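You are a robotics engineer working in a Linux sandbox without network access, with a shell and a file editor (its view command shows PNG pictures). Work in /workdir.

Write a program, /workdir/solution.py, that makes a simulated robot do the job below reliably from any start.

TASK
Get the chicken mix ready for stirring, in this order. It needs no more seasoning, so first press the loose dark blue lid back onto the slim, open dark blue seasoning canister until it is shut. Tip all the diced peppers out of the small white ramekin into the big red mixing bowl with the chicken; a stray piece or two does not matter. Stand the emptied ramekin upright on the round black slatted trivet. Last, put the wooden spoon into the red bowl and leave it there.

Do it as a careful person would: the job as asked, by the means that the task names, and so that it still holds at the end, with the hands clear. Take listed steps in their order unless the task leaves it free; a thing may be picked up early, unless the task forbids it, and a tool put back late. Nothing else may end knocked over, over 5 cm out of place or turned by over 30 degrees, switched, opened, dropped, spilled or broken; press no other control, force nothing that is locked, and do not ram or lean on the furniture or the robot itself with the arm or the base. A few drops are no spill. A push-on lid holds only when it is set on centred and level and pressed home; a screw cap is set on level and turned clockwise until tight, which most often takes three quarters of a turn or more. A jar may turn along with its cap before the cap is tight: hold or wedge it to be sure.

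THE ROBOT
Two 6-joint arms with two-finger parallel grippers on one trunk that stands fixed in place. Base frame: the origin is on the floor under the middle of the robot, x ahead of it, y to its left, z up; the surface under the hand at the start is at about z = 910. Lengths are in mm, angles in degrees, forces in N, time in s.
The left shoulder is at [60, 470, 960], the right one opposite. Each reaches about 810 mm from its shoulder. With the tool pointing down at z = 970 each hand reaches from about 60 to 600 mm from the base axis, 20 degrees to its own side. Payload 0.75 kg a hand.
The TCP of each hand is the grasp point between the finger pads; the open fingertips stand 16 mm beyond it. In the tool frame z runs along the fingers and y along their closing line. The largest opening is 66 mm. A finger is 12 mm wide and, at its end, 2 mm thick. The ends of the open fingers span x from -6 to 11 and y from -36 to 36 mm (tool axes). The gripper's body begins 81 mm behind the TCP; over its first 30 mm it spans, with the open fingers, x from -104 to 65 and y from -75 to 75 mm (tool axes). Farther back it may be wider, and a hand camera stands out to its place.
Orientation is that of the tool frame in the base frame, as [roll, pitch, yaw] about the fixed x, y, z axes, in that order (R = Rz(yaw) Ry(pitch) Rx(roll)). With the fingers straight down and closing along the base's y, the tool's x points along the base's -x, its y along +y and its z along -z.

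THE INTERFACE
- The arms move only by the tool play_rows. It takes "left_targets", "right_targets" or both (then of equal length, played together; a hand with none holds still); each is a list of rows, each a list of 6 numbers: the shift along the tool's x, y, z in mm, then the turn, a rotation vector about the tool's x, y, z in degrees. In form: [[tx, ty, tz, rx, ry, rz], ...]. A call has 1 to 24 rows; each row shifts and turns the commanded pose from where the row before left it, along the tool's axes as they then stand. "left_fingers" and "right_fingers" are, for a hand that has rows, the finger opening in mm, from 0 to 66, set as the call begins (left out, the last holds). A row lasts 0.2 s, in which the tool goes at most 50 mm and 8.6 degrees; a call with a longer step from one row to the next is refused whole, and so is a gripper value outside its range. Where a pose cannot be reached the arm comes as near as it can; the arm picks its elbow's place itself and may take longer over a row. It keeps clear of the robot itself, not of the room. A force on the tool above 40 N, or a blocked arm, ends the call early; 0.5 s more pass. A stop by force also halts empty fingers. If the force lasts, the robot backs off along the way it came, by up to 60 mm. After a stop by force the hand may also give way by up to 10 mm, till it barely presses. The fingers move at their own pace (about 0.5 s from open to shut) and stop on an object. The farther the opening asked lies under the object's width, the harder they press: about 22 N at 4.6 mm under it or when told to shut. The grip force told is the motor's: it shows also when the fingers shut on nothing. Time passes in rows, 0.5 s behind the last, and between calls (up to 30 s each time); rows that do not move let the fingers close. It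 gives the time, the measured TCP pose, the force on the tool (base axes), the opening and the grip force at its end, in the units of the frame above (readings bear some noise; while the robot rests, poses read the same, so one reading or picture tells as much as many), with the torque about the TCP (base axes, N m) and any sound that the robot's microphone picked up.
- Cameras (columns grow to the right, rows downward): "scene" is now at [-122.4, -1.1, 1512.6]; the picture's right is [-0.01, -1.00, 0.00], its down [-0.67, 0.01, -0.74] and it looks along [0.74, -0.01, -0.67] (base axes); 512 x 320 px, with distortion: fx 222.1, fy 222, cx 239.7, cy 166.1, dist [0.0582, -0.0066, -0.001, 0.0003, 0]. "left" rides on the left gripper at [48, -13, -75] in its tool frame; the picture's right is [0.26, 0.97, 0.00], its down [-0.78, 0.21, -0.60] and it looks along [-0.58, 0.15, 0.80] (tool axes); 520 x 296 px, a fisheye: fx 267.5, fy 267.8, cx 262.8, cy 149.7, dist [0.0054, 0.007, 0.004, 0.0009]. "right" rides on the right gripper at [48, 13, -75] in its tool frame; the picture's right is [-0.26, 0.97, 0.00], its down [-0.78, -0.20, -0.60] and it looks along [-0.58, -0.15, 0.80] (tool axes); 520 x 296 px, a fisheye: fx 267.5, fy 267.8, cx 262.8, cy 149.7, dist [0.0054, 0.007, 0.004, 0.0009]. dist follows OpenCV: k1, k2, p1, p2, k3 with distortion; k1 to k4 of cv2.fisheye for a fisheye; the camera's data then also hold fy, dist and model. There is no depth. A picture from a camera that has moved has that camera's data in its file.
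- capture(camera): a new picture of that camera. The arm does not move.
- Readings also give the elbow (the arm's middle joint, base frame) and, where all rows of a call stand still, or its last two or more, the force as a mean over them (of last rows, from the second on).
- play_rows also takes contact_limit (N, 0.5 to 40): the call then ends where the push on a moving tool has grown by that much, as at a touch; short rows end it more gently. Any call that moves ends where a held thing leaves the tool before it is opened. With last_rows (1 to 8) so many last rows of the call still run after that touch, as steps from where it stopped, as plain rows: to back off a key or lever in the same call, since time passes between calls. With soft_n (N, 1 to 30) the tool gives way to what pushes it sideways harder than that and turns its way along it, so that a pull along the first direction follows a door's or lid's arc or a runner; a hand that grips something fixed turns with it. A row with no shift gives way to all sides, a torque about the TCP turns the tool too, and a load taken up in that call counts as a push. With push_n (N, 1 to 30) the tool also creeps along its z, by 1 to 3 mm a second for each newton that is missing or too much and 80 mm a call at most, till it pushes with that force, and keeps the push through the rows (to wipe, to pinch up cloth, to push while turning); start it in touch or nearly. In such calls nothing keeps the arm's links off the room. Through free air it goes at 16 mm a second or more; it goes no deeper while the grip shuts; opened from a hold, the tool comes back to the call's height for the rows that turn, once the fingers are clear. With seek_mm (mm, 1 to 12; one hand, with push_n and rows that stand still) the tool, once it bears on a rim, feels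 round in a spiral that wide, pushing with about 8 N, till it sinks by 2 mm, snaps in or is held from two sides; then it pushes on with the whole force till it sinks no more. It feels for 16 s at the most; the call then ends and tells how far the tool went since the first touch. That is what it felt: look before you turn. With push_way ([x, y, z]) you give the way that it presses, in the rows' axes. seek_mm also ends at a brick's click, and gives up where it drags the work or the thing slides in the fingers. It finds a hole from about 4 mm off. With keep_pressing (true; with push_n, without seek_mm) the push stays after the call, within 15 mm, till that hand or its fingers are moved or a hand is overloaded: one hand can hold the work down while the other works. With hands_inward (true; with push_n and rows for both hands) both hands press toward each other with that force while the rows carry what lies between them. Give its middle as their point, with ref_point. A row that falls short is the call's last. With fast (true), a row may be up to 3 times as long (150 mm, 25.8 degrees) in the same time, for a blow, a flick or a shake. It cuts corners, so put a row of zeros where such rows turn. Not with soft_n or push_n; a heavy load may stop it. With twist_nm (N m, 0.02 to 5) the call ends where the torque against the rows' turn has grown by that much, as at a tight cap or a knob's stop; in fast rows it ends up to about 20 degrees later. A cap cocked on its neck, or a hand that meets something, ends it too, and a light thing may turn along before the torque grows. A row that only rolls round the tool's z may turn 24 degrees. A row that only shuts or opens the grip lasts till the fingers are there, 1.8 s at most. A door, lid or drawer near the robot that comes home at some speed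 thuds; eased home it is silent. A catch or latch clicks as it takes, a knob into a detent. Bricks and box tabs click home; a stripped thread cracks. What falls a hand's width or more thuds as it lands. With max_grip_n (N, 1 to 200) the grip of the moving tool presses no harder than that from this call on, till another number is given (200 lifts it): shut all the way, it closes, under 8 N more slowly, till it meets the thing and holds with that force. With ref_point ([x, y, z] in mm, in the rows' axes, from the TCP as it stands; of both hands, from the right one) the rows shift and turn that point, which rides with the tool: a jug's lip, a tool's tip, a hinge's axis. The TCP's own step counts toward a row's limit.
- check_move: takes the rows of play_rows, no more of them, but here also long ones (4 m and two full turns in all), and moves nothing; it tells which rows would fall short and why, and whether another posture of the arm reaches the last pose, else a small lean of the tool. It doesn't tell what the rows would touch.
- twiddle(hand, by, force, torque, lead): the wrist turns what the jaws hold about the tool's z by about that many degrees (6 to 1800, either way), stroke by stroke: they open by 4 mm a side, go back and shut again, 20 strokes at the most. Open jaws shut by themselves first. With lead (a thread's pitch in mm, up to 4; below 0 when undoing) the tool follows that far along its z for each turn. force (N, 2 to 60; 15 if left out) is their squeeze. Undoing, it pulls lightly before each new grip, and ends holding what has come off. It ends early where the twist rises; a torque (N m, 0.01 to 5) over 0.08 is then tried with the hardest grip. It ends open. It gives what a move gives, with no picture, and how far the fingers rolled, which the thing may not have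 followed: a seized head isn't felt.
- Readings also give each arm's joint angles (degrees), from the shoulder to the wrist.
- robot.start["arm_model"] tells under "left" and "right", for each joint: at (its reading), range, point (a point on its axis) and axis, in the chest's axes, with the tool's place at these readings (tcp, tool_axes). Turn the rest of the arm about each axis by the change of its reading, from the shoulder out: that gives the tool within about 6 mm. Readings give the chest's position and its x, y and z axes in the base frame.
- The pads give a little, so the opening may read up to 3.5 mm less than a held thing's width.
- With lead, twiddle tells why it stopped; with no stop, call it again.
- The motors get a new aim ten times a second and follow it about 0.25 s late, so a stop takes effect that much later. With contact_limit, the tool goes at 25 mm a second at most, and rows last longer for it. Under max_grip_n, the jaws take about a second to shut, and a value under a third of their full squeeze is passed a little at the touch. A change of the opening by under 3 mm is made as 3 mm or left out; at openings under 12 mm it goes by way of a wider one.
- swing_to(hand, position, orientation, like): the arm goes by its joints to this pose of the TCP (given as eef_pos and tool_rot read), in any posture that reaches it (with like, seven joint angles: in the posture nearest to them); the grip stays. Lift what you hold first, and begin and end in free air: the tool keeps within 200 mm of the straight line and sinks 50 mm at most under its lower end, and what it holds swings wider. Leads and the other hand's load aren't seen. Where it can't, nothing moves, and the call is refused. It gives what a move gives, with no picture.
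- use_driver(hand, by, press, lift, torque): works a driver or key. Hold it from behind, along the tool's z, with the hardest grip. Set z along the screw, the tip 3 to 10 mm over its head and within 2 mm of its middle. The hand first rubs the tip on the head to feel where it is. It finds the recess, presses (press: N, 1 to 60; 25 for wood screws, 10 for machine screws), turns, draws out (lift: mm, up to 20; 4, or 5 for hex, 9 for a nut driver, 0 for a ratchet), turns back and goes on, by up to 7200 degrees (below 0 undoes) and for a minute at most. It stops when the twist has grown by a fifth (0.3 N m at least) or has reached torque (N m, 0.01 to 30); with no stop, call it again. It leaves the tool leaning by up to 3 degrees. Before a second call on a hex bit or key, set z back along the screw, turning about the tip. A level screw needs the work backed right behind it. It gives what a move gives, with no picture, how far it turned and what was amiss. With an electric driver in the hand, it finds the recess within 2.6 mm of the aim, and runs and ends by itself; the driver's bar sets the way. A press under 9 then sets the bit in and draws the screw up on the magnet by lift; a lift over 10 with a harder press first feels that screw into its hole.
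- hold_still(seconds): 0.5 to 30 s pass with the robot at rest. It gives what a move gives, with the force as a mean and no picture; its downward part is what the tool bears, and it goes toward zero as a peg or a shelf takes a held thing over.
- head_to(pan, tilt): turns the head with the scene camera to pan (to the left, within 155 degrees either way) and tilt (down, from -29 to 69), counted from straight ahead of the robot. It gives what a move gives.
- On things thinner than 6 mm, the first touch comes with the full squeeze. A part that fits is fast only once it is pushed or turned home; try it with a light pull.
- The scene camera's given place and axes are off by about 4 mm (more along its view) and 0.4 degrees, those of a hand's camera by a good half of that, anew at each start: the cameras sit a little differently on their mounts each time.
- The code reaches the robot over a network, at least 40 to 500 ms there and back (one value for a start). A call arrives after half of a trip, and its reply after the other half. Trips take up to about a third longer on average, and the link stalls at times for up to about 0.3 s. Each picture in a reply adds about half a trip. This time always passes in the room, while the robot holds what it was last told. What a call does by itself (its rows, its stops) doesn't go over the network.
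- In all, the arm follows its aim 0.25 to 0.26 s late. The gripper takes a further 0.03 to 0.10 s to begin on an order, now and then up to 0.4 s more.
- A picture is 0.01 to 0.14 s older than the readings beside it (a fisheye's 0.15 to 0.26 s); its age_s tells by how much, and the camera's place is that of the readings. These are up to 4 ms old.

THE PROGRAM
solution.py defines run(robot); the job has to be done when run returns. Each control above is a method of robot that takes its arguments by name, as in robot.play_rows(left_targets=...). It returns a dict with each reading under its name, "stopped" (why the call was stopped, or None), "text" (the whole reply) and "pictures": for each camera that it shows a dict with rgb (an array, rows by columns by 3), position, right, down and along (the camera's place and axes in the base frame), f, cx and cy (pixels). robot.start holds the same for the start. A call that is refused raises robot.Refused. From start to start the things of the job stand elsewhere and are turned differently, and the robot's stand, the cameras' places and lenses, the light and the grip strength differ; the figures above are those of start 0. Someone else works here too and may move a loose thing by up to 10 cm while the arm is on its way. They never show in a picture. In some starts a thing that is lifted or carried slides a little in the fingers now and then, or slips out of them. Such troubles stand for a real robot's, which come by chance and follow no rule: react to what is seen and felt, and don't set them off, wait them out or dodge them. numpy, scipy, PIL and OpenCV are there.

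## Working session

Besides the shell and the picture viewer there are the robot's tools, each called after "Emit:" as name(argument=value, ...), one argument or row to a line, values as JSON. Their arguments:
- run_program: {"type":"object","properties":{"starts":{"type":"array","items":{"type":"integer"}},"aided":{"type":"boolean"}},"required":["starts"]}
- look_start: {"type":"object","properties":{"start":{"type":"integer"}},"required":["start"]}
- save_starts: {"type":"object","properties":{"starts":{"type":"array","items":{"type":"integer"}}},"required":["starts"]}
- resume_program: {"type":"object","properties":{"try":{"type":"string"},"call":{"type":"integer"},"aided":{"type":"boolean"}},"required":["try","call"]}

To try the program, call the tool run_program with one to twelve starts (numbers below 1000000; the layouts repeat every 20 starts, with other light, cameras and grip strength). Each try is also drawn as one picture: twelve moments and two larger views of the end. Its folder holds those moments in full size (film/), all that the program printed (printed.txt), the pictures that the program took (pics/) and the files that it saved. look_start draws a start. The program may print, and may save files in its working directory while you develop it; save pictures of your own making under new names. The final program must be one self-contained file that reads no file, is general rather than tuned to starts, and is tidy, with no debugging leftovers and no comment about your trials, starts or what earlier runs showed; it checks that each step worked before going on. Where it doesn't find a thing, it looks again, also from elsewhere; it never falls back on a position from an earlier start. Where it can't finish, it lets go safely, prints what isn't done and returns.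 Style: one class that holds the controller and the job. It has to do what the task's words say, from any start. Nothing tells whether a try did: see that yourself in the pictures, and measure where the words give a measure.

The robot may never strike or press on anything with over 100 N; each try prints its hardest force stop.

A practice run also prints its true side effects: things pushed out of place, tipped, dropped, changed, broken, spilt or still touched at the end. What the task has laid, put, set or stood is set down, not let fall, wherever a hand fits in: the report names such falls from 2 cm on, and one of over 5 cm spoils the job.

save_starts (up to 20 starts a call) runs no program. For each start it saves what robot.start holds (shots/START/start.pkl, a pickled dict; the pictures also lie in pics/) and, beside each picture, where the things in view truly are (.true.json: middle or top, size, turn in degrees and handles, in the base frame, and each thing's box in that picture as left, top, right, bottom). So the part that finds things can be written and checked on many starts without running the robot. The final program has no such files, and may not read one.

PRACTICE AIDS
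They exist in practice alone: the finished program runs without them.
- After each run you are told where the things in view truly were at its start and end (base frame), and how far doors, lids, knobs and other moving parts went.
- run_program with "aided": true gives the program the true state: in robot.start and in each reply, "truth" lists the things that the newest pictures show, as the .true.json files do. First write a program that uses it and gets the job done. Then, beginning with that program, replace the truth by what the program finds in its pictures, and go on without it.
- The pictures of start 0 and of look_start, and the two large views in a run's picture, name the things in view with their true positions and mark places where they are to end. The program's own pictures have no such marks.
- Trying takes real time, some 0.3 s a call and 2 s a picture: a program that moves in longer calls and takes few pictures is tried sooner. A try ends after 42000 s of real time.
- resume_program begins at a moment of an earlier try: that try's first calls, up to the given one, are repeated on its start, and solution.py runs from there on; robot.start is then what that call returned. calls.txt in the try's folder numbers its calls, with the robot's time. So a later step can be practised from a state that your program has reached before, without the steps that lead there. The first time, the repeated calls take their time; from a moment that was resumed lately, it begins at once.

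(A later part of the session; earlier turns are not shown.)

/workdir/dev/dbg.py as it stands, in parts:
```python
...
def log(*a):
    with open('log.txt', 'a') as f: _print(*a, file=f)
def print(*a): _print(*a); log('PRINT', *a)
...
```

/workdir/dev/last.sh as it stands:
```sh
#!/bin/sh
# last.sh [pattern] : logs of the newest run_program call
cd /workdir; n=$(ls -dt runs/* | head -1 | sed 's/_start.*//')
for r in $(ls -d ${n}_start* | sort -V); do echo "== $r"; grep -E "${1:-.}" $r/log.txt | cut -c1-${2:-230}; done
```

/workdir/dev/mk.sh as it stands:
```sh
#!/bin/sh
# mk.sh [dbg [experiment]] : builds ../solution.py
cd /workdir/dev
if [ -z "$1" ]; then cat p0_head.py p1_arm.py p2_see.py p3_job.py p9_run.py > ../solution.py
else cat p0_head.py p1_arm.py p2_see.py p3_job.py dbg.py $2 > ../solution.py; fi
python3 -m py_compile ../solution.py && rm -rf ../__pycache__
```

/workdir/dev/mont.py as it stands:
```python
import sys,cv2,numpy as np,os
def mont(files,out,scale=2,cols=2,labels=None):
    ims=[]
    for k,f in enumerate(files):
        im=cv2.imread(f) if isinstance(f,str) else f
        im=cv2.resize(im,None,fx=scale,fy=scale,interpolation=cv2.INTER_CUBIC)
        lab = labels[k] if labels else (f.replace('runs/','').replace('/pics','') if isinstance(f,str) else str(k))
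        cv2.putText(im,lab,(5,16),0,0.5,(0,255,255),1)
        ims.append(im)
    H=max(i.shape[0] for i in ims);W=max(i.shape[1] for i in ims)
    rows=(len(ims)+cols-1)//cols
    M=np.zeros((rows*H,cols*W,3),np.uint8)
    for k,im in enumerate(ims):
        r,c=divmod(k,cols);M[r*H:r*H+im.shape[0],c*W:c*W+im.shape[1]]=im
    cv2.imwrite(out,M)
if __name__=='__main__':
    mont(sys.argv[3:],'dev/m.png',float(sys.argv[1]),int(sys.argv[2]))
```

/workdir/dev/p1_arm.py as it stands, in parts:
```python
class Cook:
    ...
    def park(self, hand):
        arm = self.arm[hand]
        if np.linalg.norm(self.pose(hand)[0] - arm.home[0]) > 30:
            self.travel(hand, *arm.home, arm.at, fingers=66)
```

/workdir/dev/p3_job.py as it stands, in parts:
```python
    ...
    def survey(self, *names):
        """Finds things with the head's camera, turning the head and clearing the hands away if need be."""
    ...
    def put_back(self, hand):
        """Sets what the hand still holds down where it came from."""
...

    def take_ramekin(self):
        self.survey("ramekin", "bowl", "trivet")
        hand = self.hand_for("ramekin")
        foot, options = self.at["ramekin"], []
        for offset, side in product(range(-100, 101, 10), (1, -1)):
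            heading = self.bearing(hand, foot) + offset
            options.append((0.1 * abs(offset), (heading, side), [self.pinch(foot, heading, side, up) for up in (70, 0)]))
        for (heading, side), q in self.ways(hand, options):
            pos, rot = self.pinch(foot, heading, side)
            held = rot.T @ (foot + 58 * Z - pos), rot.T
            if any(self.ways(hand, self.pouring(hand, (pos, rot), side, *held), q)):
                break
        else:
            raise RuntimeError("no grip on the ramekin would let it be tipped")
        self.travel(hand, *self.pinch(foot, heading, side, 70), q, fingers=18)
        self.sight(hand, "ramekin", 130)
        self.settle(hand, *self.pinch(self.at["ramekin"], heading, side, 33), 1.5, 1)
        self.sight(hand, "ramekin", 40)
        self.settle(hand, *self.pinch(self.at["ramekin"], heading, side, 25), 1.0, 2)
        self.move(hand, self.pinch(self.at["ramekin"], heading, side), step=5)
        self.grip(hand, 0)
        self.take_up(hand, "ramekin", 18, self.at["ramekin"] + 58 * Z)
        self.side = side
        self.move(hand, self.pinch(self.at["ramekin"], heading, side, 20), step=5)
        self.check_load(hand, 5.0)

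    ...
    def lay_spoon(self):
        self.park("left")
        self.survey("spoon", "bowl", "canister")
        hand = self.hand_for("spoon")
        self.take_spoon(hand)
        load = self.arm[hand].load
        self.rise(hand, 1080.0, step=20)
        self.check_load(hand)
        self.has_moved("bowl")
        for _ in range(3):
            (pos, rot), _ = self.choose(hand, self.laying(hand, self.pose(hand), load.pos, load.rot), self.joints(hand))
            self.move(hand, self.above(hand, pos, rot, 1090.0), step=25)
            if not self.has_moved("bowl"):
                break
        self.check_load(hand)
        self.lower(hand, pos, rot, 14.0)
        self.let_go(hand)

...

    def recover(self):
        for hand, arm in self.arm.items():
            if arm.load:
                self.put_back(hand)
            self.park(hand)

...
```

```bash
cd /workdir/dev; python3 - <<'E'
s=open('p3_job.py').read()
i=s.index("    def recover(self):")
s=s[:i]+'''    def clear_hands(self):
        """Sets down whatever is still held and takes both hands back to where they started."""
        for hand, arm in self.arm.items():
            for _ in range(3):
                try:
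                    if arm.load:
                        self.put_back(hand)
                    self.park(hand)
                    break
                except RuntimeError as trouble:
                    print("while clearing the %s hand: %s" % (hand, trouble))

    def attempt(self, words, step):
        """Tries a step up to four times, and tells whether it worked."""
        for _ in range(4):
            try:
                step()
                return True
            except RuntimeError as trouble:
                print("could not %s: %s" % (words, trouble))
                self.clear_hands()
        return False

    def run(self):
        steps = [("set the lid on the canister", self.put_lid_on), ("press the lid shut", self.press_lid),
                 ("tip the peppers into the bowl", self.tip_peppers), ("stand the ramekin on the trivet", self.stand_ramekin),
                 ("put the spoon into the bowl", self.lay_spoon)]
        while steps and self.attempt(*steps[0]):
            steps.pop(0)
        self.clear_hands()
        print("not done: " + "; ".join(words for words, _ in steps) if steps else "done")
'''
s=s.replace('''    def take_ramekin(self):
        self.survey(''','''    def take_ramekin(self):
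        self.clear_hands()
        self.survey(''').replace('''        self.park("left")
        self.survey("spoon"''','''        self.clear_hands()
        self.survey("spoon"''')
open('p3_job.py','w').write(s)
E
./mk.sh dbg
```

```text
(no output)
```

Emit:
run_program(
  starts=[0,1],
  aided=true,
)

```text
start 0: the program ran to its end; ended at 181 s after 137 calls; force stops 0; side effects: none; picture: runs/025_start0/film.png
truly, at the start (base frame, mm): seasoning canister middle [400.0, -280.0, 965.0], turned -90.0 degrees; ramekin middle [360.0, 190.0, 939.0], turned -90.0 degrees; mixing bowl middle [400.0, -50.0, 966.0], turned -90.0 degrees; trivet middle [340.0, 360.0, 919.0], turned -90.0 degrees; wooden spoon middle [537.0, -345.0, 922.0], turned -89.0 degrees; canister lid middle [340.0, -380.0, 914.0], turned -90.0 degrees; spoon rest middle [537.0, -335.0, 917.0], turned -89.0 degrees; top worktop unit drawer middle [458.0, 370.0, 780.0], slid to 0.0 (shut 0.0, open 475.0)
truly, at the end (base frame, mm): seasoning canister middle [400.0, -280.0, 965.0], turned -90.0 degrees; ramekin middle [360.0, 190.0, 939.0], turned -90.0 degrees; mixing bowl middle [400.0, -50.0, 966.0], turned -90.0 degrees; trivet middle [340.0, 360.0, 919.0], turned -90.0 degrees; wooden spoon middle [537.0, -345.0, 922.0], turned -89.0 degrees; canister lid middle [317.0, -392.0, 914.0], turned -163.0 degrees; spoon rest middle [537.0, -335.0, 917.0], turned -89.0 degrees; top worktop unit drawer middle [458.0, 370.0, 780.0], slid to 0.0 (shut 0.0, open 475.0)
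truly, parts that move: top worktop unit drawer slides from 0 (shut) to 475 (open) mm: 0 at the start, 0 to 0 on the way, 0 at the end; right pan cupboard door turns from 0 (shut) to 108 (open) degrees: 0 at the start, 0 to 0 on the way, 0 at the end
could not set the lid on the canister: stopped in row 5 (right hand): the held thing left the tool; the commanded pose is now the measured one
could not set the lid on the canister: stopped in row 3 (right hand): the held thing left the tool; the commanded pose is now the measured one
could not set the lid on the canister: stopped in row 4 (right hand): the held thing left the tool; the commanded pose is now the measured one
could not set the lid on the canister: stopped in row 4 (right hand): the held thing left the tool; the commanded pose is now the measured one
not done: set the lid on the canister; press the lid shut; tip the peppers into the bowl; stand the ramekin on the trivet; put the spoon into the bowl

start 1: the program ran to its end; ended at 92 s after 65 calls; force stops 0; side effects: none; picture: runs/025_start1/film.png
truly, at the start (base frame, mm): seasoning canister middle [400.0, -280.0, 965.0], turned -90.0 degrees; ramekin middle [360.0, 190.0, 939.0], turned -90.0 degrees; mixing bowl middle [400.0, -50.0, 966.0], turned -90.0 degrees; trivet middle [340.0, 360.0, 919.0], turned -90.0 degrees; wooden spoon middle [537.0, -345.0, 922.0], turned -89.0 degrees; canister lid middle [340.0, -380.0, 914.0], turned -90.0 degrees; spoon rest middle [537.0, -335.0, 917.0], turned -89.0 degrees; top worktop unit drawer middle [458.0, 370.0, 780.0], slid to 0.0 (shut 0.0, open 475.0); chip bowl middle [580.0, -750.0, 953.0], turned -90.0 degrees
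truly, at the end (base frame, mm): seasoning canister middle [402.0, -279.0, 965.0], turned -87.0 degrees; ramekin middle [360.0, 190.0, 939.0], turned -90.0 degrees; mixing bowl middle [400.0, -50.0, 966.0], turned -90.0 degrees; trivet middle [340.0, 360.0, 919.0], turned -90.0 degrees; wooden spoon middle [537.0, -345.0, 922.0], turned -89.0 degrees; canister lid middle [399.0, -277.0, 1022.0], turned -79.0 degrees; spoon rest middle [537.0, -335.0, 917.0], turned -89.0 degrees; top worktop unit drawer middle [458.0, 370.0, 780.0], slid to 0.0 (shut 0.0, open 475.0); chip bowl middle [580.0, -750.0, 953.0], turned -90.0 degrees
truly, parts that move: top worktop unit drawer slides from 0 (shut) to 475 (open) mm: 0 at the start, 0 to 0 on the way, 0 at the end; right pan cupboard door turns from 0 (shut) to 108 (open) degrees: 0 at the start, 0 to 0 on the way, 0 at the end
could not press the lid shut: the lid can't be made out
could not press the lid shut: the lid can't be made out
could not press the lid shut: the lid can't be made out
could not press the lid shut: the lid can't be made out
not done: press the lid shut; tip the peppers into the bowl; stand the ramekin on the trivet; put the spoon into the bowl
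```

```bash
cd /workdir; dev/last.sh . 200
```

```text
== runs/025_start0
survey c1 canister [ 400.8 -285.8] [ 0.8 -5.8] lid [ 333.6 -384.8] [-6.4 -4.8] bowl [390.6 -54.4] [-9.4 -4.4]
 choose 8.38997704256256 [ 49. -29. 122. -30.  57.  50.]
 travel      c3 t=4 pos [ 325.6 -295.3 1085.9] lead [-1.8 -2.6  5.9] F [ 7.7 10.7  7. ] w 65.9 g 0.0 q [ 48 -29 122 -30  57  49]
 sight v1 canister [ 397.4 -278.5  910.5] err [-2.6  1.5  0.5] skew [ 1.6 -0.7 -1.4] score 0.77 match 0.98/1
 sight v2 canister [ 396.8 -279.2  910.8] err [-3.2  0.8  0.8] skew [ 1.6 -0.6 -1.4] score 0.92 match 0.98/1
 sight v3 canister [ 396.8 -279.5  910.6] err [-3.2  0.5  0.6] skew [ 1.7 -0.6 -1.5] score 0.00 match 0.96/1
 sight v4 canister [ 397.1 -280.2  909.5] err [-2.9 -0.2 -0.5] skew [ 1.8 -1.  -1.6] score 0.69 match 0.86/8
 choose -12.685505168562674 [ 54. -35. 146. -44.  60.  87.]
 travel      c13 t=16 pos [ 279.2 -371.2  983.1] lead [ 0.6 -1.3  0.5] F [-2.   1.4  6.7] w 65.9 g 0.0 q [ 52 -37 146 -42  57  85]
 sight v5 lid [ 335.6 -379.7  906.1] err [-4.4  0.3 -4.4] skew [ 1.4 -0.5 -1.2] score 0.95 match 1.00/1
 sight v6 lid [ 335.7 -379.6  907. ] err [-4.3  0.4 -3.5] skew [ 1.4 -0.3 -1.2] score 0.90 match 1.00/1
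 sight v7 lid [ 336.2 -379.8  908. ] err [-3.8  0.2 -2.5] skew [ 1.6 -0.3 -1.3] score 0.00 match 0.97/1
 grip 62     c22 t=27 pos [ 341.4 -381.1  926.4] lead [0.3 0.5 3.6] F [12.1  4.8  0. ] w 65.0 g 13.5 q [ 37 -20 148 -57  35  94]
   STOP 23 play_rows stopped in row 5 (right hand): the held thing left the tool; the commanded pose is now the
PRINT could not set the lid on the canister: stopped in row 5 (right hand): the held thing left the tool; the commanded pose is now the measured one
 grip 66     c24 t=31 pos [ 339.8 -381.9  985.5] lead [ 0.1  0.3 -0.1] F [-2.8 -2.  -1.4] w 65.9 g 0.1 q [ 37 -28 141 -43  46  76]
   move miss [-2.4  0.7  4. ]
 travel      c28 t=38 pos [ 299.5 -469.5 1158.3] lead [ 1.7 -0.4  3.3] F [-10.8   1.7 -12.4] w 65.9 g 0.1 q [ -1 -19  90   2 110   1]
survey c29 canister [ 400.7 -286.2] [ 0.7 -6.2] lid [ 326.3 -382.9] [-5.7 -4.9] bowl [390.2 -54.5] [-9.8 -4.5]
 choose 8.351393972540912 [ 49. -29. 122. -30.  57.  50.]
 travel      c31 t=42 pos [ 323.9 -295.8 1085.2] lead [-0.3 -2.3  6.6] F [9.5 8.7 6.6] w 65.9 g 0.1 q [ 48 -30 122 -27  57  49]
 sight v9 canister [ 397.4 -279.3  910.9] err [-2.6  0.7  0.9] skew [ 1.7 -0.8 -1.5] score 0.77 match 0.98/1
 sight v10 canister [ 396.7 -279.6  910.9] err [-3.3  0.4  0.9] skew [ 1.6 -0.5 -1.4] score 0.90 match 0.95/1
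 sight v11 canister [ 397.3 -279.6  910.3] err [-2.7  0.4  0.3] skew [ 1.7 -0.5 -1.5] score 0.00 match 0.97/1
 sight v12 canister [ 396.6 -280.8  908.7] err [-3.4 -0.8 -1.3] skew [ 1.8 -1.3 -1.6] score 0.71 match 0.88/8
 choose -21.872382372881393 [ 59. -29. 142. -45.  67.  99.]
   move miss [-0.3  2.2 -5. ]
 travel      c42 t=54 pos [ 273.6 -362.4  984.1] lead [ 1.4  0.8 -0.6] F [0.4 0.5 7.6] w 65.9 g 0.1 q [ 58 -31 142 -43  65  98]
 sight v13 lid [ 327.4 -378.1  905.3] err [-4.6 -0.1 -5.2] skew [ 1.1 -0.9 -1. ] score 0.95 match 1.00/1
 sight v14 lid [ 327.5 -377.9  907.3] err [-4.5  0.1 -3.2] skew [ 1.1 -0.6 -1. ] score 0.87 match 0.99/1
 sight v15 lid [ 328.2 -377.8  906.7] err [-3.8  0.2 -3.8] skew [ 1.1 -0.6 -1. ] score 0.00 match 0.98/1
 grip 62     c53 t=68 pos [ 335.  -379.5  925.3] lead [-1.9  0.   2.9] F [10.8  6.3  0.6] w 65.0 g 12.7 q [ 42 -17 146 -55  44 103]
   STOP 55 play_rows stopped in row 3 (right hand): the held thing left the tool; the commanded pose is now the
   TEXT 55 ['heard: thud']
PRINT could not set the lid on the canister: stopped in row 3 (right hand): the held thing left the tool; the commanded pose is now the measured one
 grip 66     c56 t=75 pos [ 337.8 -327.  1074.2] lead [ 0.1 -0.1  0.1] F [-2.2 -1.  -2.3] w 65.9 g 0.0 q [ 48 -24 120 -38  67  73]
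   move miss [-0.  -0.6  4.3]
 travel      c60 t=81 pos [ 300.5 -470.2 1157.9] lead [0.7 0.3 3.7] F [-10.2   0.8 -12.5] w 65.9 g 0.2 q [ -2 -19  90   2 110   1]
survey c61 canister [ 399.8 -286.5] [-0.2 -6.5] lid [ 378.  -408.3] [-6.  -5.3] bowl [390.3 -54.4] [-9.7 -4.4]
 choose 8.368423064924684 [ 49. -29. 122. -30.  57.  50.]
 travel      c63 t=85 pos [ 323.6 -297.9 1085.2] lead [-0.9 -0.6  6.6] F [9.9 8.2 7. ] w 65.9 g 0.1 q [ 47 -30 123 -28  56  49]
 sight v17 canister [ 397.7 -278.7  910.5] err [-2.3  1.3  0.5] skew [ 1.6 -0.8 -1.4] score 0.76 match 0.95/1
 sight v18 canister [ 396.9 -279.1  910.4] err [-3.1  0.9  0.4] skew [ 1.6 -0.4 -1.4] score 0.90 match 0.98/1
 sight v19 canister [ 397.2 -279.5  910.3] err [-2.8  0.5  0.3] skew [ 1.7 -0.4 -1.5] score 0.00 match 0.95/1
 sight v20 canister [ 396.6 -280.8  909. ] err [-3.4 -0.8 -1. ] skew [ 1.8 -1.1 -1.5] score 0.67 match 0.89/8
 choose -9.003144833095927 [ 34. -34. 145. -40.  44.  67.]
 travel      c73 t=97 pos [ 321.8 -399.1  985.8] lead [ 1.7 -0.7 -2.1] F [-1.1  1.9  7.8] w 65.9 g 0.0 q [ 32 -35 145 -36  43  64]
 sight v21 lid [ 381.8 -403.2  908.5] err [-2.2 -0.2 -2. ] skew [ 1.4 -0.4 -1.2] score 0.95 match 0.99/1
   move miss [-3.4 -1.3 -2.1]
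 sight v22 lid [ 381.5 -403.1  910.1] err [-2.5 -0.1 -0.4] skew [ 1.6 -0.5 -1.4] score 0.86 match 0.92/1
 sight v23 lid [ 382.6 -403.5  909.9] err [-1.4 -0.5 -0.6] skew [ 1.6 -0.9 -1.4] score 0.00 match 0.95/1
   STOP 84 play_rows stopped in row 4 (right hand): the held thing left the tool; the commanded pose is now the
PRINT could not set the lid on the canister: stopped in row 4 (right hand): the held thing left the tool; the commanded pose is now the measured one
 travel      c87 t=115 pos [ 299.4 -469.7 1157.7] lead [ 1.8 -0.2  3.9] F [-11.4   0.8 -13.9] w 63.7 g 0.0 q [ -1 -19  90   2 110   1]
survey c88 canister [ 399.8 -286.6] [-0.2 -6.6] lid [ 368.3 -407.5] [-5.7 -5.5] bowl [390.2 -54.5] [-9.8 -4.5]
 choose 8.349990688956996 [ 49. -29. 122. -30.  57.  50.]
 travel      c90 t=119 pos [ 325.2 -296.  1085.1] lead [-2.5 -2.6  6.7] F [10.2  8.7  7.6] w 63.7 g 0.0 q [ 47 -29 122 -27  56  48]
 sight v25 canister [ 397.3 -279.1  910.7] err [-2.7  0.9  0.7] skew [ 1.6 -0.6 -1.4] score 0.76 match 0.98/1
 sight v26 canister [ 397.2 -279.2  910. ] err [-2.8  0.8 -0. ] skew [ 1.7 -0.6 -1.4] score 0.91 match 0.98/1
 sight v27 canister [ 397.5 -279.4  910.2] err [-2.5  0.6  0.2] skew [ 1.7 -0.4 -1.4] score 0.00 match 0.97/1
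 sight v28 canister [ 396.8 -280.5  909.2] err [-3.2 -0.5 -0.8] skew [ 1.8 -1.2 -1.5] score 0.68 match 0.87/8
 choose -8.535998145505973 [ 36. -36. 146. -40.  46.  67.]
   move miss [-0.2 -0.   5.1]
 travel      c101 t=132 pos [ 312.3 -399.2  988.6] lead [ 1.4 -0.3 -4.9] F [-1.9  0.9  8.1] w 63.7 g 0.0 q [ 34 -37 145 -35  45  63]
 sight v29 lid [ 371.9 -401.5  909.2] err [-2.1  0.5 -1.3] skew [ 1.7 -0.6 -1.5] score 0.95 match 0.98/1
 sight v30 lid [ 371.2 -402.1  910.2] err [-2.8 -0.1 -0.3] skew [ 1.7 -0.6 -1.5] score 0.90 match 0.93/1
 sight v31 lid [ 372.1 -402.1  910. ] err [-1.9 -0.1 -0.5] skew [ 1.7 -0.9 -1.4] score 0.00 match 0.90/2
 grip 62     c111 t=143 pos [ 378.8 -402.1  928. ] lead [-0.9 -0.3  5.4] F [14.1  3.6 -2.2] w 63.7 g 0.0 q [ 23 -17 145 -52  23  75]
 grip 66     c112 t=145 pos [ 378.3 -402.   927.9] lead [-0.4 -0.4  5.5] F [12.6  3.5 -2.6] w 63.7 g 0.0 q [ 23 -17 145 -52  23  75]
 sight v32 lid [ 365.8 -400.   910.7] err [-1.2  0.   0.2] skew [ 1.6 -0.6 -1.4] score 0.90 match 0.96/1
 sight v33 lid [ 364.9 -400.   909.8] err [-2.1  0.  -0.7] skew [ 1.6 -1.1 -1.4] score 0.00 match 0.98/1
 grip 62     c123 t=159 pos [ 370.3 -401.   927.6] lead [0.4 0.7 5.4] F [14.9  2.5 -2.2] w 61.0 g 0.8 q [ 24 -18 146 -51  25  75]
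 grip 66     c124 t=161 pos [ 369.9 -401.2  927.5] lead [0.8 0.9 5.5] F [11.7  4.9 -2.3] w 65.9 g 0.1 q [ 24 -18 146 -51  25  75]
 sight v34 lid [ 354.6 -398.5  909.4] err [-1.4  0.5 -1.1] skew [ 1.6 -0.7 -1.4] score 0.94 match 0.99/1
 sight v35 lid [ 353.5 -398.7  909.9] err [-2.5  0.3 -0.6] skew [ 1.6 -1.2 -1.4] score 0.00 match 0.94/1
   STOP 134 play_rows stopped in row 4 (right hand): the held thing left the tool; the commanded pose is now the
PRINT could not set the lid on the canister: stopped in row 4 (right hand): the held thing left the tool; the commanded pose is now the measured one
 travel      c137 t=181 pos [ 299.5 -469.2 1157.3] lead [ 1.7 -0.7  4.3] F [ -8.8   2.5 -12.1] w 65.9 g 0.0 q [ -2 -18  90   2 110   1]
PRINT not done: set the lid on the canister; press the lid shut; tip the peppers into the bowl; stand the ramekin on the trivet; put the spoon into the bowl
END t=181 calls 137 lid [317.0, -392.0, 914.0] tilt 180 yaw -163.0 canister [400.0, -280.0, 965.0] tilt 0 yaw -90.0 ramekin [360.0, 190.0, 939.0] tilt 0 yaw -90.0 bowl [400.0, -50.0, 966.0] tilt 0 yaw
== runs/025_start1
survey c1 canister [ 409.2 -280. ] [ 9.2 -0. ] lid [ 346.4 -378.2] [6.4 1.8] bowl [396.8 -46.3] [-3.2  3.7]
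 choose 8.514549549140295 [ 48. -27. 121. -30.  56.  49.]
 travel      c3 t=5 pos [ 333.8 -290.  1084. ] lead [-1.8 -2.3  8.2] F [8.2 8.2 5.6] w 65.9 g 0.0 q [ 48 -27 121 -30  56  50]
 sight v1 canister [ 395.  -282.3  906.1] err [-5.  -2.3 -3.9] skew [ 2.2 -3.  -1.9] score 0.78 match 0.95/2
 sight v2 canister [ 394.9 -282.9  908. ] err [-5.1 -2.9 -2. ] skew [ 2.7 -1.8 -2.3] score 0.93 match 0.95/1
 sight v3 canister [ 396.1 -283.2  908.5] err [-3.9 -3.2 -1.5] skew [ 2.6 -1.8 -2.2] score 0.00 match 0.95/1
 sight v4 canister [ 395.6 -286.   904.6] err [-4.4 -6.  -5.4] skew [ 2.4 -3.5 -2.1] score 0.76 match 0.85/8
 choose -2.270984113484854 [ 45. -39. 148. -40.  49.  68.]
   move miss [ 1.9  1.8 -4.3]
 travel      c13 t=18 pos [ 290.1 -377.1  985.6] lead [ 1.2  0.9 -1.9] F [-0.4 -0.1  7.9] w 65.9 g 0.1 q [ 40 -40 146 -31  47  60]
 sight v5 lid [ 333.7 -382.5  904.2] err [-6.3 -2.5 -6.3] skew [ 2.4 -1.9 -2.1] score 0.97 match 1.00/3
 sight v6 lid [ 334.6 -384.4  906.9] err [-5.4 -4.4 -3.6] skew [ 2.5 -0.9 -2.1] score 0.86 match 1.00/1
 sight v7 lid [ 335.5 -385.5  907.1] err [-4.5 -5.5 -3.4] skew [ 2.5 -1.1 -2.1] score 0.00 match 0.97/1
   move miss [2.6 1.1 3.1]
 grip 62     c23 t=30 pos [ 342.8 -385.   925.8] lead [-1.4 -0.2  3.3] F [11.7  6.1  1.2] w 65.0 g 14.6 q [ 28 -24 151 -48  22  72]
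 load v8 lid [14.3 -0.2  3.4] tilt [-0.3  0.4] at [ 334.4 -182.3 1064.4] w 65.0 g 14.8 match 0.78/2 | true lid [339.0, -177.0, 1067.0] tilt 1 yaw -83.0 [ 400. -280.  910.]
 sight v8 canister [ 395.4 -285.7  905.6] err [-4.6 -5.7 -4.4] skew [ 2.4 -3.6 -2.1] score 0.76 match 0.84/8
 load v9 lid [13.9  0.   3.1] tilt [0.6 0.6] at [ 394.3 -282.5 1037. ] w 65.0 g 14.6 match 0.90/2 | true lid [396.0, -280.0, 1035.0] tilt 2 yaw -82.0 [ 400. -280.  910.]
 load v10 lid [14.   0.1  3.4] tilt [-1.1  0.2] at [ 396.  -281.3 1024.9] w 65.0 g 14.5 match 0.74/2 | true lid [398.0, -278.0, 1023.0] tilt 1 yaw -82.0 [ 400. -280.  910.]
 grip 66     c39 t=55 pos [ 404.6 -280.1 1034.9] lead [ 0.7 -1.4  0.6] F [-3.1 -2.5  1.5] w 65.9 g 0.1 q [ 36 -14 119 -22  41  41]
 choose 15 [29. -7. 99.  0. 73. -0.]
 travel      c43 t=62 pos [ 386.1 -290.5 1064.7] lead [-2.5 -0.2  9.1] F [11.8  8.2  5.2] w 65.9 g 0.1 q [27 -6 97  3 76 -1]
 sight v11 lid [ 396.1 -283.2 1015. ] err [-2.9 -6.2 -3.5] skew [ 2.6 -1.8 -2.2] score 0.00 match 0.31/2
PRINT could not press the lid shut: the lid can't be made out
 travel      c47 t=67 pos [ 301.7 -470.6 1157.1] lead [-6.5 -0.3  6.9] F [7.7 1.3 1.9] w 65.9 g 0.1 q [ -2 -18  90   3 111   1]
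 choose 15 [29. -7. 99.  0. 73. -0.]
 travel      c49 t=70 pos [ 386.5 -288.8 1063.6] lead [-3.5 -0.9 10.2] F [15.1  6.5  6. ] w 65.9 g 0.0 q [27 -6 97  3 76  0]
 sight v12 lid [ 396.1 -283.2 1015. ] err [-2.9 -6.2 -3.5] skew [ 2.6 -1.8 -2.2] score 0.00 match 0.34/2
PRINT could not press the lid shut: the lid can't be made out
 travel      c53 t=75 pos [ 301.2 -470.3 1157.3] lead [-5.9  0.5  6.8] F [12.1 -0.5  7.9] w 65.9 g 0.0 q [ -2 -18  90   3 110   1]
 choose 15 [29. -7. 99.  0. 73. -0.]
 travel      c55 t=78 pos [ 384.3 -288.9 1061.7] lead [-1.8  0.2 12.1] F [13.8  6.2  5.9] w 65.9 g 0.0 q [28 -6 98  3 75  0]
 sight v13 lid [ 396.1 -283.2 1015. ] err [-2.9 -6.2 -3.5] skew [ 2.6 -1.8 -2.2] score 0.00 match 0.32/2
PRINT could not press the lid shut: the lid can't be made out
 travel      c59 t=84 pos [ 300.7 -470.1 1158.4] lead [-5.4  0.3  5.7] F [ 9.7 -1.7  7. ] w 65.9 g 0.1 q [ -2 -18  90   3 111   1]
 choose 15 [29. -7. 99.  0. 73. -0.]
 travel      c61 t=87 pos [ 384.8 -288.7 1062.4] lead [-2.3  0.  11.4] F [14.   6.7  5.7] w 65.9 g 0.2 q [28 -6 98  3 76  0]
 sight v14 lid [ 396.1 -283.2 1015. ] err [-2.9 -6.2 -3.5] skew [ 2.6 -1.8 -2.2] score 0.00 match 0.33/2
PRINT could not press the lid shut: the lid can't be made out
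 travel      c65 t=92 pos [ 300.9 -469.6 1158.2] lead [-4.3 -0.3  9.8] F [ 1.3  0.1 -6.5] w 65.9 g 0.1 q [ -2 -18  90   3 110   1]
PRINT not done: press the lid shut; tip the peppers into the bowl; stand the ramekin on the trivet; put the spoon into the bowl
END t=92 calls 65 lid [399.0, -277.0, 1022.0] tilt 7 yaw -79.0 canister [402.0, -279.0, 965.0] tilt 0 yaw -87.0 ramekin [360.0, 190.0, 939.0] tilt 0 yaw -90.0 bowl [400.0, -50.0, 966.0] tilt 0 yaw -90
```

```bash
cd /workdir/dev; cat > e3.py <<'E'
class EXP(Dbg):
    def run(s):
        for w, st in (('tip', s.tip_peppers), ('stand', s.stand_ramekin), ('spoon', s.lay_spoon)):
            try: st()
            except RuntimeError as e: log('FAIL', w, e); s.clear_hands()
        s.clear_hands()
E
./mk.sh dbg e3.py
```

```text
(no output)
```

Emit:
run_program(
  starts=[0,1],
  aided=true,
)

```text
start 0: the program ran to its end; ended at 141 s after 78 calls; force stops 0; side effects: none; picture: runs/026_start0/film.png
truly, at the start (base frame, mm): seasoning canister middle [400.0, -280.0, 965.0], turned -90.0 degrees; ramekin middle [360.0, 190.0, 939.0], turned -90.0 degrees; mixing bowl middle [400.0, -50.0, 966.0], turned -90.0 degrees; trivet middle [340.0, 360.0, 919.0], turned -90.0 degrees; wooden spoon middle [537.0, -345.0, 922.0], turned -89.0 degrees; canister lid middle [340.0, -380.0, 914.0], turned -90.0 degrees; spoon rest middle [537.0, -335.0, 917.0], turned -89.0 degrees; top worktop unit drawer middle [458.0, 370.0, 780.0], slid to 0.0 (shut 0.0, open 475.0)
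truly, at the end (base frame, mm): seasoning canister middle [400.0, -280.0, 965.0], turned -90.0 degrees; ramekin middle [371.0, 185.0, 939.0], turned -79.0 degrees; mixing bowl middle [399.0, -50.0, 966.0], turned -91.0 degrees; trivet middle [340.0, 360.0, 919.0], turned -90.0 degrees; wooden spoon middle [399.0, 17.0, 1006.0], turned -90.0 degrees; canister lid middle [340.0, -380.0, 914.0], turned -90.0 degrees; spoon rest middle [529.0, -335.0, 917.0], turned -90.0 degrees; top worktop unit drawer middle [458.0, 370.0, 780.0], slid to 0.0 (shut 0.0, open 475.0); chip bowl middle [580.0, -750.0, 953.0], turned -90.0 degrees
truly, parts that move: top worktop unit drawer slides from 0 (shut) to 475 (open) mm: 0 at the start, 0 to 0 on the way, 0 at the end; second worktop unit drawer slides from 0 (shut) to 475 (open) mm: 0 at the start, 0 to 0 on the way, 0 at the end

start 1: the program ran to its end; ended at 154 s after 79 calls; force stops 0; side effects: none; picture: runs/026_start1/film.png
truly, at the start (base frame, mm): seasoning canister middle [400.0, -280.0, 965.0], turned -90.0 degrees; ramekin middle [360.0, 190.0, 939.0], turned -90.0 degrees; mixing bowl middle [400.0, -50.0, 966.0], turned -90.0 degrees; trivet middle [340.0, 360.0, 919.0], turned -90.0 degrees; wooden spoon middle [537.0, -345.0, 922.0], turned -89.0 degrees; canister lid middle [340.0, -380.0, 914.0], turned -90.0 degrees; spoon rest middle [537.0, -335.0, 917.0], turned -89.0 degrees; top worktop unit drawer middle [458.0, 370.0, 780.0], slid to 0.0 (shut 0.0, open 475.0); chip bowl middle [580.0, -750.0, 953.0], turned -90.0 degrees
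truly, at the end (base frame, mm): seasoning canister middle [400.0, -280.0, 965.0], turned -90.0 degrees; ramekin middle [369.0, 181.0, 939.0], turned -86.0 degrees; mixing bowl middle [400.0, -50.0, 966.0], turned -90.0 degrees; trivet middle [340.0, 360.0, 919.0], turned -90.0 degrees; wooden spoon middle [395.0, -1.0, 997.0], turned -75.0 degrees; canister lid middle [340.0, -380.0, 914.0], turned -90.0 degrees; spoon rest middle [545.0, -334.0, 917.0], turned -88.0 degrees; top worktop unit drawer middle [458.0, 370.0, 780.0], slid to 0.0 (shut 0.0, open 475.0); chip bowl middle [580.0, -750.0, 953.0], turned -90.0 degrees
truly, parts that move: top worktop unit drawer slides from 0 (shut) to 475 (open) mm: 0 at the start, 0 to 0 on the way, 0 at the end; second worktop unit drawer slides from 0 (shut) to 475 (open) mm: 0 at the start, 0 to 0 on the way, 0 at the end
```

```bash
cd /workdir; dev/last.sh . 200
```

```text
== runs/026_start0
survey c1 ramekin [360.1 187. ] [ 0.1 -3. ] bowl [390.6 -54.4] [-9.4 -4.4] trivet [333.4 358.4] [-6.6 -1.6]
 travel      c3 t=6 pos [ 394.7  218.1 1031.7] lead [-0.9 -0.5 -0.7] F [1.1 1.6 6.5] w 17.6 g 0.0 q [ 29 -11 119  31  34 135]
 sight v1 ramekin [362.6 194.8 903.9] err [ 2.6  4.8 -6.1] skew [ 1.5 -1.   1.5] score 0.80 match 0.93/1
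 sight v2 ramekin [360.3 191.4 909.6] err [ 0.3  1.4 -0.4] skew [ 0.2 -0.1  0.3] score 0.91 match 1.00/1
   move miss [ 1.6 -1.1  5.1]
 grip 0      c10 t=14 pos [395.1 222.1 964.3] lead [-0.5  1.4 -4.4] F [-5.2  1.  10. ] w 7.8 g 21.3 q [ 28  -6 128  53  23 112]
   move miss [-0.6  1.7 -4. ]
 load v3 ramekin [ 1.3 44.6  4.3] tilt [-9.1 -2.6] at [359.7 195.4 973.4] w 6.9 g 22.1 match 1.00/1 | true ramekin [363.0, 194.0, 945.0] tilt 9 yaw -89.0 
   move miss [ 0.9  0.1 -6.9]
survey c14 bowl [390.3 -54.7] [-9.7 -4.7]
 choose  [ 28. -14. 109.  25.  47. 143.]
   move miss [-0.3  0.8 -9.5]
 moved bowl False [0.5 0.1 0. ] score 0.67
 load v6 ramekin [ 1.2 44.8  5.4] tilt [-9.9  0.3] at [ 379.2  -37.4 1106. ] w 6.7 g 22.5 match 1.00/1 | true ramekin [380.0, -46.0, 1078.0] tilt 9 yaw -109.0 
   move miss [ 2.4 -0.6 -7.6]
 load v7 ramekin [ 1.2 44.8  5.4] tilt [-3.3 39.6] at [ 382.4  -39.  1112.3] w 6.1 g 21.5 match 0.38/2 | true ramekin [382.0, -57.0, 1113.0] tilt 132 yaw -26.0 
 peppers 0.059
   move miss [ 0.2 -1.  -6.3]
 load v8 ramekin [ 1.2 44.8  5.4] tilt [-3.3 39.7] at [ 380.3  -39.6 1113.4] w 5.8 g 21.7 match 0.28/2 | true ramekin [381.0, -59.0, 1112.0] tilt 127 yaw -26.0 
 peppers 0.138
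   move miss [ 0.8  0.2 -6.5]
 load v9 ramekin [ 1.2 44.8  5.4] tilt [-3.2 39.7] at [ 380.9  -38.4 1113.3] w 5.8 g 22.1 match 0.31/2 | true ramekin [382.0, -58.0, 1112.0] tilt 127 yaw -26.0 
 peppers 0.149
   move miss [ 1.1 -1.8 -7.2]
 load v10 ramekin [ 1.2 44.8  5.4] tilt [-3.5 39.7] at [ 381.2  -40.4 1112.4] w 5.8 g 22.5 match 0.30/2 | true ramekin [381.0, -60.0, 1111.0] tilt 127 yaw -26.0 
 peppers 0.142
   move miss [ 1.4 -0.6 -7.2]
 load v11 ramekin [ 1.2 44.8  5.4] tilt [-3.3 39.7] at [ 381.5  -39.3 1112.5] w 5.8 g 21.8 match 0.33/2 | true ramekin [382.0, -58.0, 1111.0] tilt 127 yaw -26.0 
 peppers 0.142
   move miss [  0.7   0.2 -10.2]
FAIL tip peppers are still in the ramekin
   move miss [3.3 1.5 3.8]
 grip 18     c36 t=80 pos [397.8 224.  967.7] lead [-1.1 -0.8 -2.1] F [ 0.1 -0.4  5.2] w 17.6 g 0.0 q [ 28  -6 128  53  22 112]
 travel      c40 t=88 pos [ 299.   470.1 1157.9] lead [-2.7  0.8  9.5] F [ 1.7 -0.4 -7.5] w 65.9 g 0.0 q [  0 -20  91   0 109   1]
survey c41 ramekin [385.1 -61.9] [  14.1 -246.9] bowl [390.4 -54.6] [-9.6 -4.6] trivet [333.4 358.4] [-6.6 -1.6]
FAIL stand no grip on the ramekin would let it be tipped
survey c42 spoon [ 536.7 -456.5] [-2.2 -3.1] bowl [390.5 -54.5] [-9.5 -4.5] canister [ 400.9 -285.5] [ 0.9 -5.5]
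 travel      c44 t=94 pos [ 540.1 -369.8 1032.1] lead [-2.2  0.2 -1.1] F [5.3 0.2 6.4] w 28.0 g 0.0 q [ 12  28  56   0  96 102]
 sight v14 spoon [ 539.1 -447.8  906.9] err [ 0.2  5.7 -3.1] skew [0. 0. 0.] score 0.94 match 0.92/1
   move miss [4.4 1.9 2.9]
 sight v15 spoon [ 537.2 -452.1  903.7] err [-1.7  1.4 -6.3] skew [ 0. -0.  0.] score 0.94 match 0.73/8
   move miss [ 0.7 -0.2  5.2]
 lower 5 calls, end [3.3 1.  4.4]
 grip 0      c54 t=106 pos [ 538.9 -365.5  930.5] lead [ 2.   0.1 12.1] F [5.3 0.4 1.1] w 9.9 g 22.1 q [ 12  28  74   0  77 101]
   move miss [-0.   0.3 -4.8]
 load v16 spoon [-87.8  -1.9  17.2] tilt [-2.6  1.5] at [ 535.3 -454.2  930.9] w 9.9 g 21.7 match 0.87/2 | true spoon [535.0, -345.0, 940.0] tilt 4 yaw -88.0 
 load v17 spoon [-88.8  -1.3  17.8] tilt [-1.4  2.1] at [ 536.6 -454.8 1059.2] w 9.9 g 21.9 match 0.84/2 | true spoon [535.0, -345.0, 1069.0] tilt 5 yaw -89.0 
 moved bowl False [ 0.2 -0.3  0. ] score 0.84
 choose  [ 12.  30.  42.   0. 108. 101.]
 moved bowl False [0.4 0.4 0. ] score 0.73
 load v20 spoon [-86.  -1.  21.] tilt [  1.5 -19.4] at [ 375.9  -86.1 1036.2] w 9.9 g 21.9 match 0.74/2 | true spoon [380.0, 11.0, 1082.0] tilt 23 yaw -90.0 
   move miss [-0.1  0.5 -6.5]
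   move miss [ 1.2  0.2 -4.9]
   move miss [ 1.2 -0.1  5.1]
 lower 11 calls, end [  3.    0.4 -10.6]
 grip 28     c74 t=134 pos [ 396.5    2.2 1011.5] lead [-1.  -0.3 17.6] F [6.4 6.9 2.9] w 28.2 g 0.1 q [ 49  36  48  16  80 139]
 travel      c78 t=141 pos [ 300.4 -470.9 1157. ] lead [-4.3 -0.1 10. ] F [ 2.2  2.4 -8.4] w 65.9 g 0.0 q [  0 -19  91   0 109   0]
END t=141 calls 78 lid [340.0, -380.0, 914.0] tilt 0 yaw -90.0 canister [400.0, -280.0, 965.0] tilt 0 yaw -90.0 ramekin [371.0, 185.0, 939.0] tilt 0 yaw -79.0 bowl [399.0, -50.0, 966.0] tilt 0 yaw -91
== runs/026_start1
survey c1 ramekin [362.6 194.5] [2.6 4.5] bowl [396.8 -46.3] [-3.2  3.7] trivet [334.9 361.1] [-5.1  1.1]
 travel      c3 t=6 pos [ 396.   227.4 1031.1] lead [-0.2 -1.8 -0.1] F [0.9 0.5 6.5] w 17.9 g 0.1 q [ 28 -12 120  32  34 134]
 sight v1 ramekin [360.9 190.5 911.9] err [0.9 0.5 1.9] skew [ 0.2 -0.2  0.2] score 0.59 match 0.99/1
 sight v2 ramekin [360.7 191.2 911. ] err [0.7 1.2 1. ] skew [ 0.2 -0.3  0.2] score 0.96 match 0.96/1
 grip 0      c11 t=16 pos [393.5 222.7 964.5] lead [ 1.1  1.4 -3.2] F [-1.3 -1.1  7.9] w 7.2 g 29.2 q [ 28  -6 129  52  22 113]
   move miss [-1.   0.6 -7.3]
 load v3 ramekin [ 2.5 44.7  3.8] tilt [-6.8 -1. ] at [359.6 193.9 972.7] w 6.3 g 29.2 match 1.00/1 | true ramekin [362.0, 193.0, 944.0] tilt 7 yaw -90.0 
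   move miss [ 0.5  0.9 -7.5]
survey c15 bowl [397.1 -46.2] [-2.9  3.8]
 choose  [ 28. -14. 109.  24.  46. 144.]
   move miss [ 1.1 -1.7 -9.5]
 moved bowl False [-0.5 -0.5  0. ] score 0.68
 load v6 ramekin [-1.2 44.5  6.9] tilt [-13.5   0.7] at [ 387.3  -30.4 1100.5] w 6.5 g 29.2 match 1.00/2 | true ramekin [393.0, -32.0, 1070.0] tilt 13 yaw -108.0 
   move miss [ 1.3 -0.7 -7.7]
 load v7 ramekin [-1.2 44.5  6.9] tilt [-1.1 41.4] at [ 388.2  -32.8 1114.6] w 5.1 g 29.2 match 0.30/2 | true ramekin [396.0, -48.0, 1129.0] tilt 134 yaw -28.0 
 peppers 0.080
   move miss [ 0.4 -1.  -6.3]
 load v8 ramekin [-1.2 44.5  6.9] tilt [-1.3 41.2] at [ 387.3  -33.  1115.8] w 5.1 g 28.6 match 0.28/2 | true ramekin [396.0, -48.0, 1129.0] tilt 134 yaw -28.0 
 peppers 0.079
   move miss [ 0.2 -1.5 -5.7]
 load v9 ramekin [-1.2 44.5  6.9] tilt [-1.1 41.3] at [ 387.1  -33.6 1116.6] w 5.1 g 29.0 match 0.30/2 | true ramekin [395.0, -48.0, 1131.0] tilt 134 yaw -29.0 
 peppers 0.080
   move miss [ 0.9 -1.7 -5.2]
 load v10 ramekin [-1.2 44.5  6.9] tilt [-1.2 41.3] at [ 387.8  -33.8 1117. ] w 5.1 g 29.5 match 0.30/2 | true ramekin [396.0, -49.0, 1131.0] tilt 134 yaw -29.0 
 peppers 0.074
   move miss [ 1.8 -1.5 -6.1]
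 load v11 ramekin [-1.2 44.5  6.9] tilt [-1.1 41.2] at [ 388.7  -33.6 1116.2] w 5.1 g 28.8 match 0.26/2 | true ramekin [397.0, -48.0, 1131.0] tilt 134 yaw -29.0 
 peppers 0.082
   move miss [ 1.8 -0.3 -6.6]
FAIL tip peppers are still in the ramekin
   move miss [ 3.1 -1.   5. ]
 grip 18     c37 t=87 pos [396.7 221.4 970.7] lead [-3.1  0.3 -4.9] F [ 0.1 -0.2  2.1] w 18.1 g 0.0 q [ 28  -6 128  52  22 113]
 travel      c41 t=95 pos [ 300.8  471.  1159. ] lead [-4.1  0.4  8.5] F [ 1.9 -0.4 -7.4] w 65.9 g 0.1 q [  0 -19  90   0 109   0]
survey c42 ramekin [403.3 -12.1] [  34.3 -193.1] bowl [396.9 -46.4] [-3.1  3.6] trivet [334.9 361.1] [-5.1  1.1]
FAIL stand no grip on the ramekin would let it be tipped
survey c43 spoon [ 553.4 -451.8] [14.5  1.6] bowl [397.2 -46.2] [-2.8  3.8] canister [ 409.2 -280.1] [ 9.2 -0.1]
 travel      c45 t=101 pos [ 551.9 -366.2 1027.8] lead [2.  1.1 3.3] F [3.8 0.1 7.3] w 27.9 g 0.0 q [ 12  31  51   0  98 102]
 sight v14 spoon [ 538.1 -445.   898.9] err [ -0.8   8.4 -11.1] skew [0. 0. 0.] score 0.94 match 0.85/8
 sight v15 spoon [ 536.9 -449.9  899.3] err [ -2.    3.6 -10.7] skew [-0. -0.  0.] score 0.95 match 0.74/8
   move miss [0.5 0.  6.1]
 lower 5 calls, end [ 0.4 -0.4  9.2]
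 grip 0      c54 t=114 pos [ 535.7 -365.5  931. ] lead [ 1.8  1.  11.8] F [-4.8 -1.4 -0.6] w 9.9 g 29.2 q [ 12  28  75   0  77 101]
 load v16 spoon [-85.2  -0.8  20.7] tilt [-2.8 -1.6] at [ 536.5 -449.7  925.3] w 9.9 g 28.8 match 0.74/2 | true spoon [536.0, -345.0, 938.0] tilt 3 yaw -89.0 
 load v17 spoon [-86.6  -0.8  21.8] tilt [-1.  -1.6] at [ 536.7 -450.8 1054.9] w 9.9 g 29.1 match 0.77/2 | true spoon [537.0, -343.0, 1069.0] tilt 3 yaw -91.0 
 moved bowl False [-0.4 -0.2  0. ] score 0.84
 choose  [ 12.  30.  44.   0. 107. 101.]
 moved bowl False [0.3 0.3 0. ] score 0.73
 load v20 spoon [-86.6  -0.7  21.8] tilt [ -9.2 -21.4] at [ 402.6  -65.  1039.4] w 9.9 g 29.8 match 0.71/2 | true spoon [380.0, 31.0, 1082.0] tilt 23 yaw -76.0 
   move miss [-1.6 -1.  -4.1]
   move miss [3.1 0.5 3.9]
 lower 12 calls, end [ 4.3  0.5 -8.1]
 grip 28     c75 t=145 pos [ 384.2    7.3 1012.9] lead [-0.3  0.6 15.8] F [3.7 6.8 2.7] w 28.1 g 0.0 q [ 54  29  62   6  66 131]
 travel      c79 t=154 pos [ 301.2 -470.8 1158.1] lead [-5.9 -0.4  5.9] F [11.6  1.   7.4] w 65.9 g 0.0 q [  0 -19  91   0 109   0]
END t=154 calls 79 lid [340.0, -380.0, 914.0] tilt 0 yaw -90.0 canister [400.0, -280.0, 965.0] tilt 0 yaw -90.0 ramekin [369.0, 181.0, 939.0] tilt 0 yaw -86.0 bowl [400.0, -50.0, 966.0] tilt 0 yaw -90
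```

View /workdir/runs/026_start0/film.png

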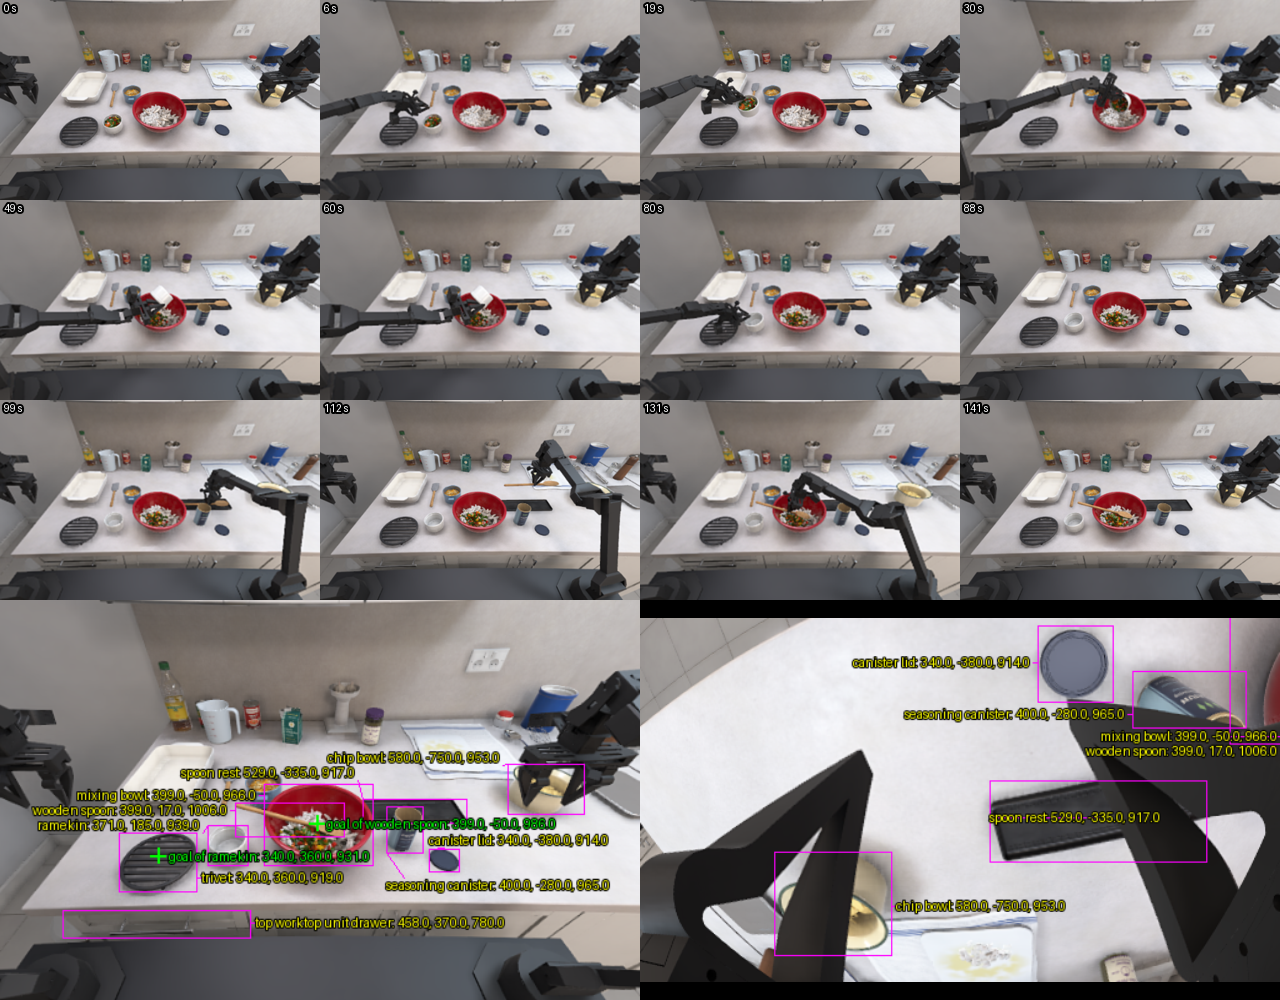

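```bash
cd /workdir; r=runs/026_start0; python3 dev/mont.py 0.6 3 $r/d02_*.jpg $r/d06_*.jpg $r/d07_*.jpg $r/d08_*.jpg runs/026_start1/d07_*.jpg $r/d14_*.jpg $r/d15_*.jpg $r/d16_*.jpg $r/d20_*.jpg
```

```text
(no output)
```

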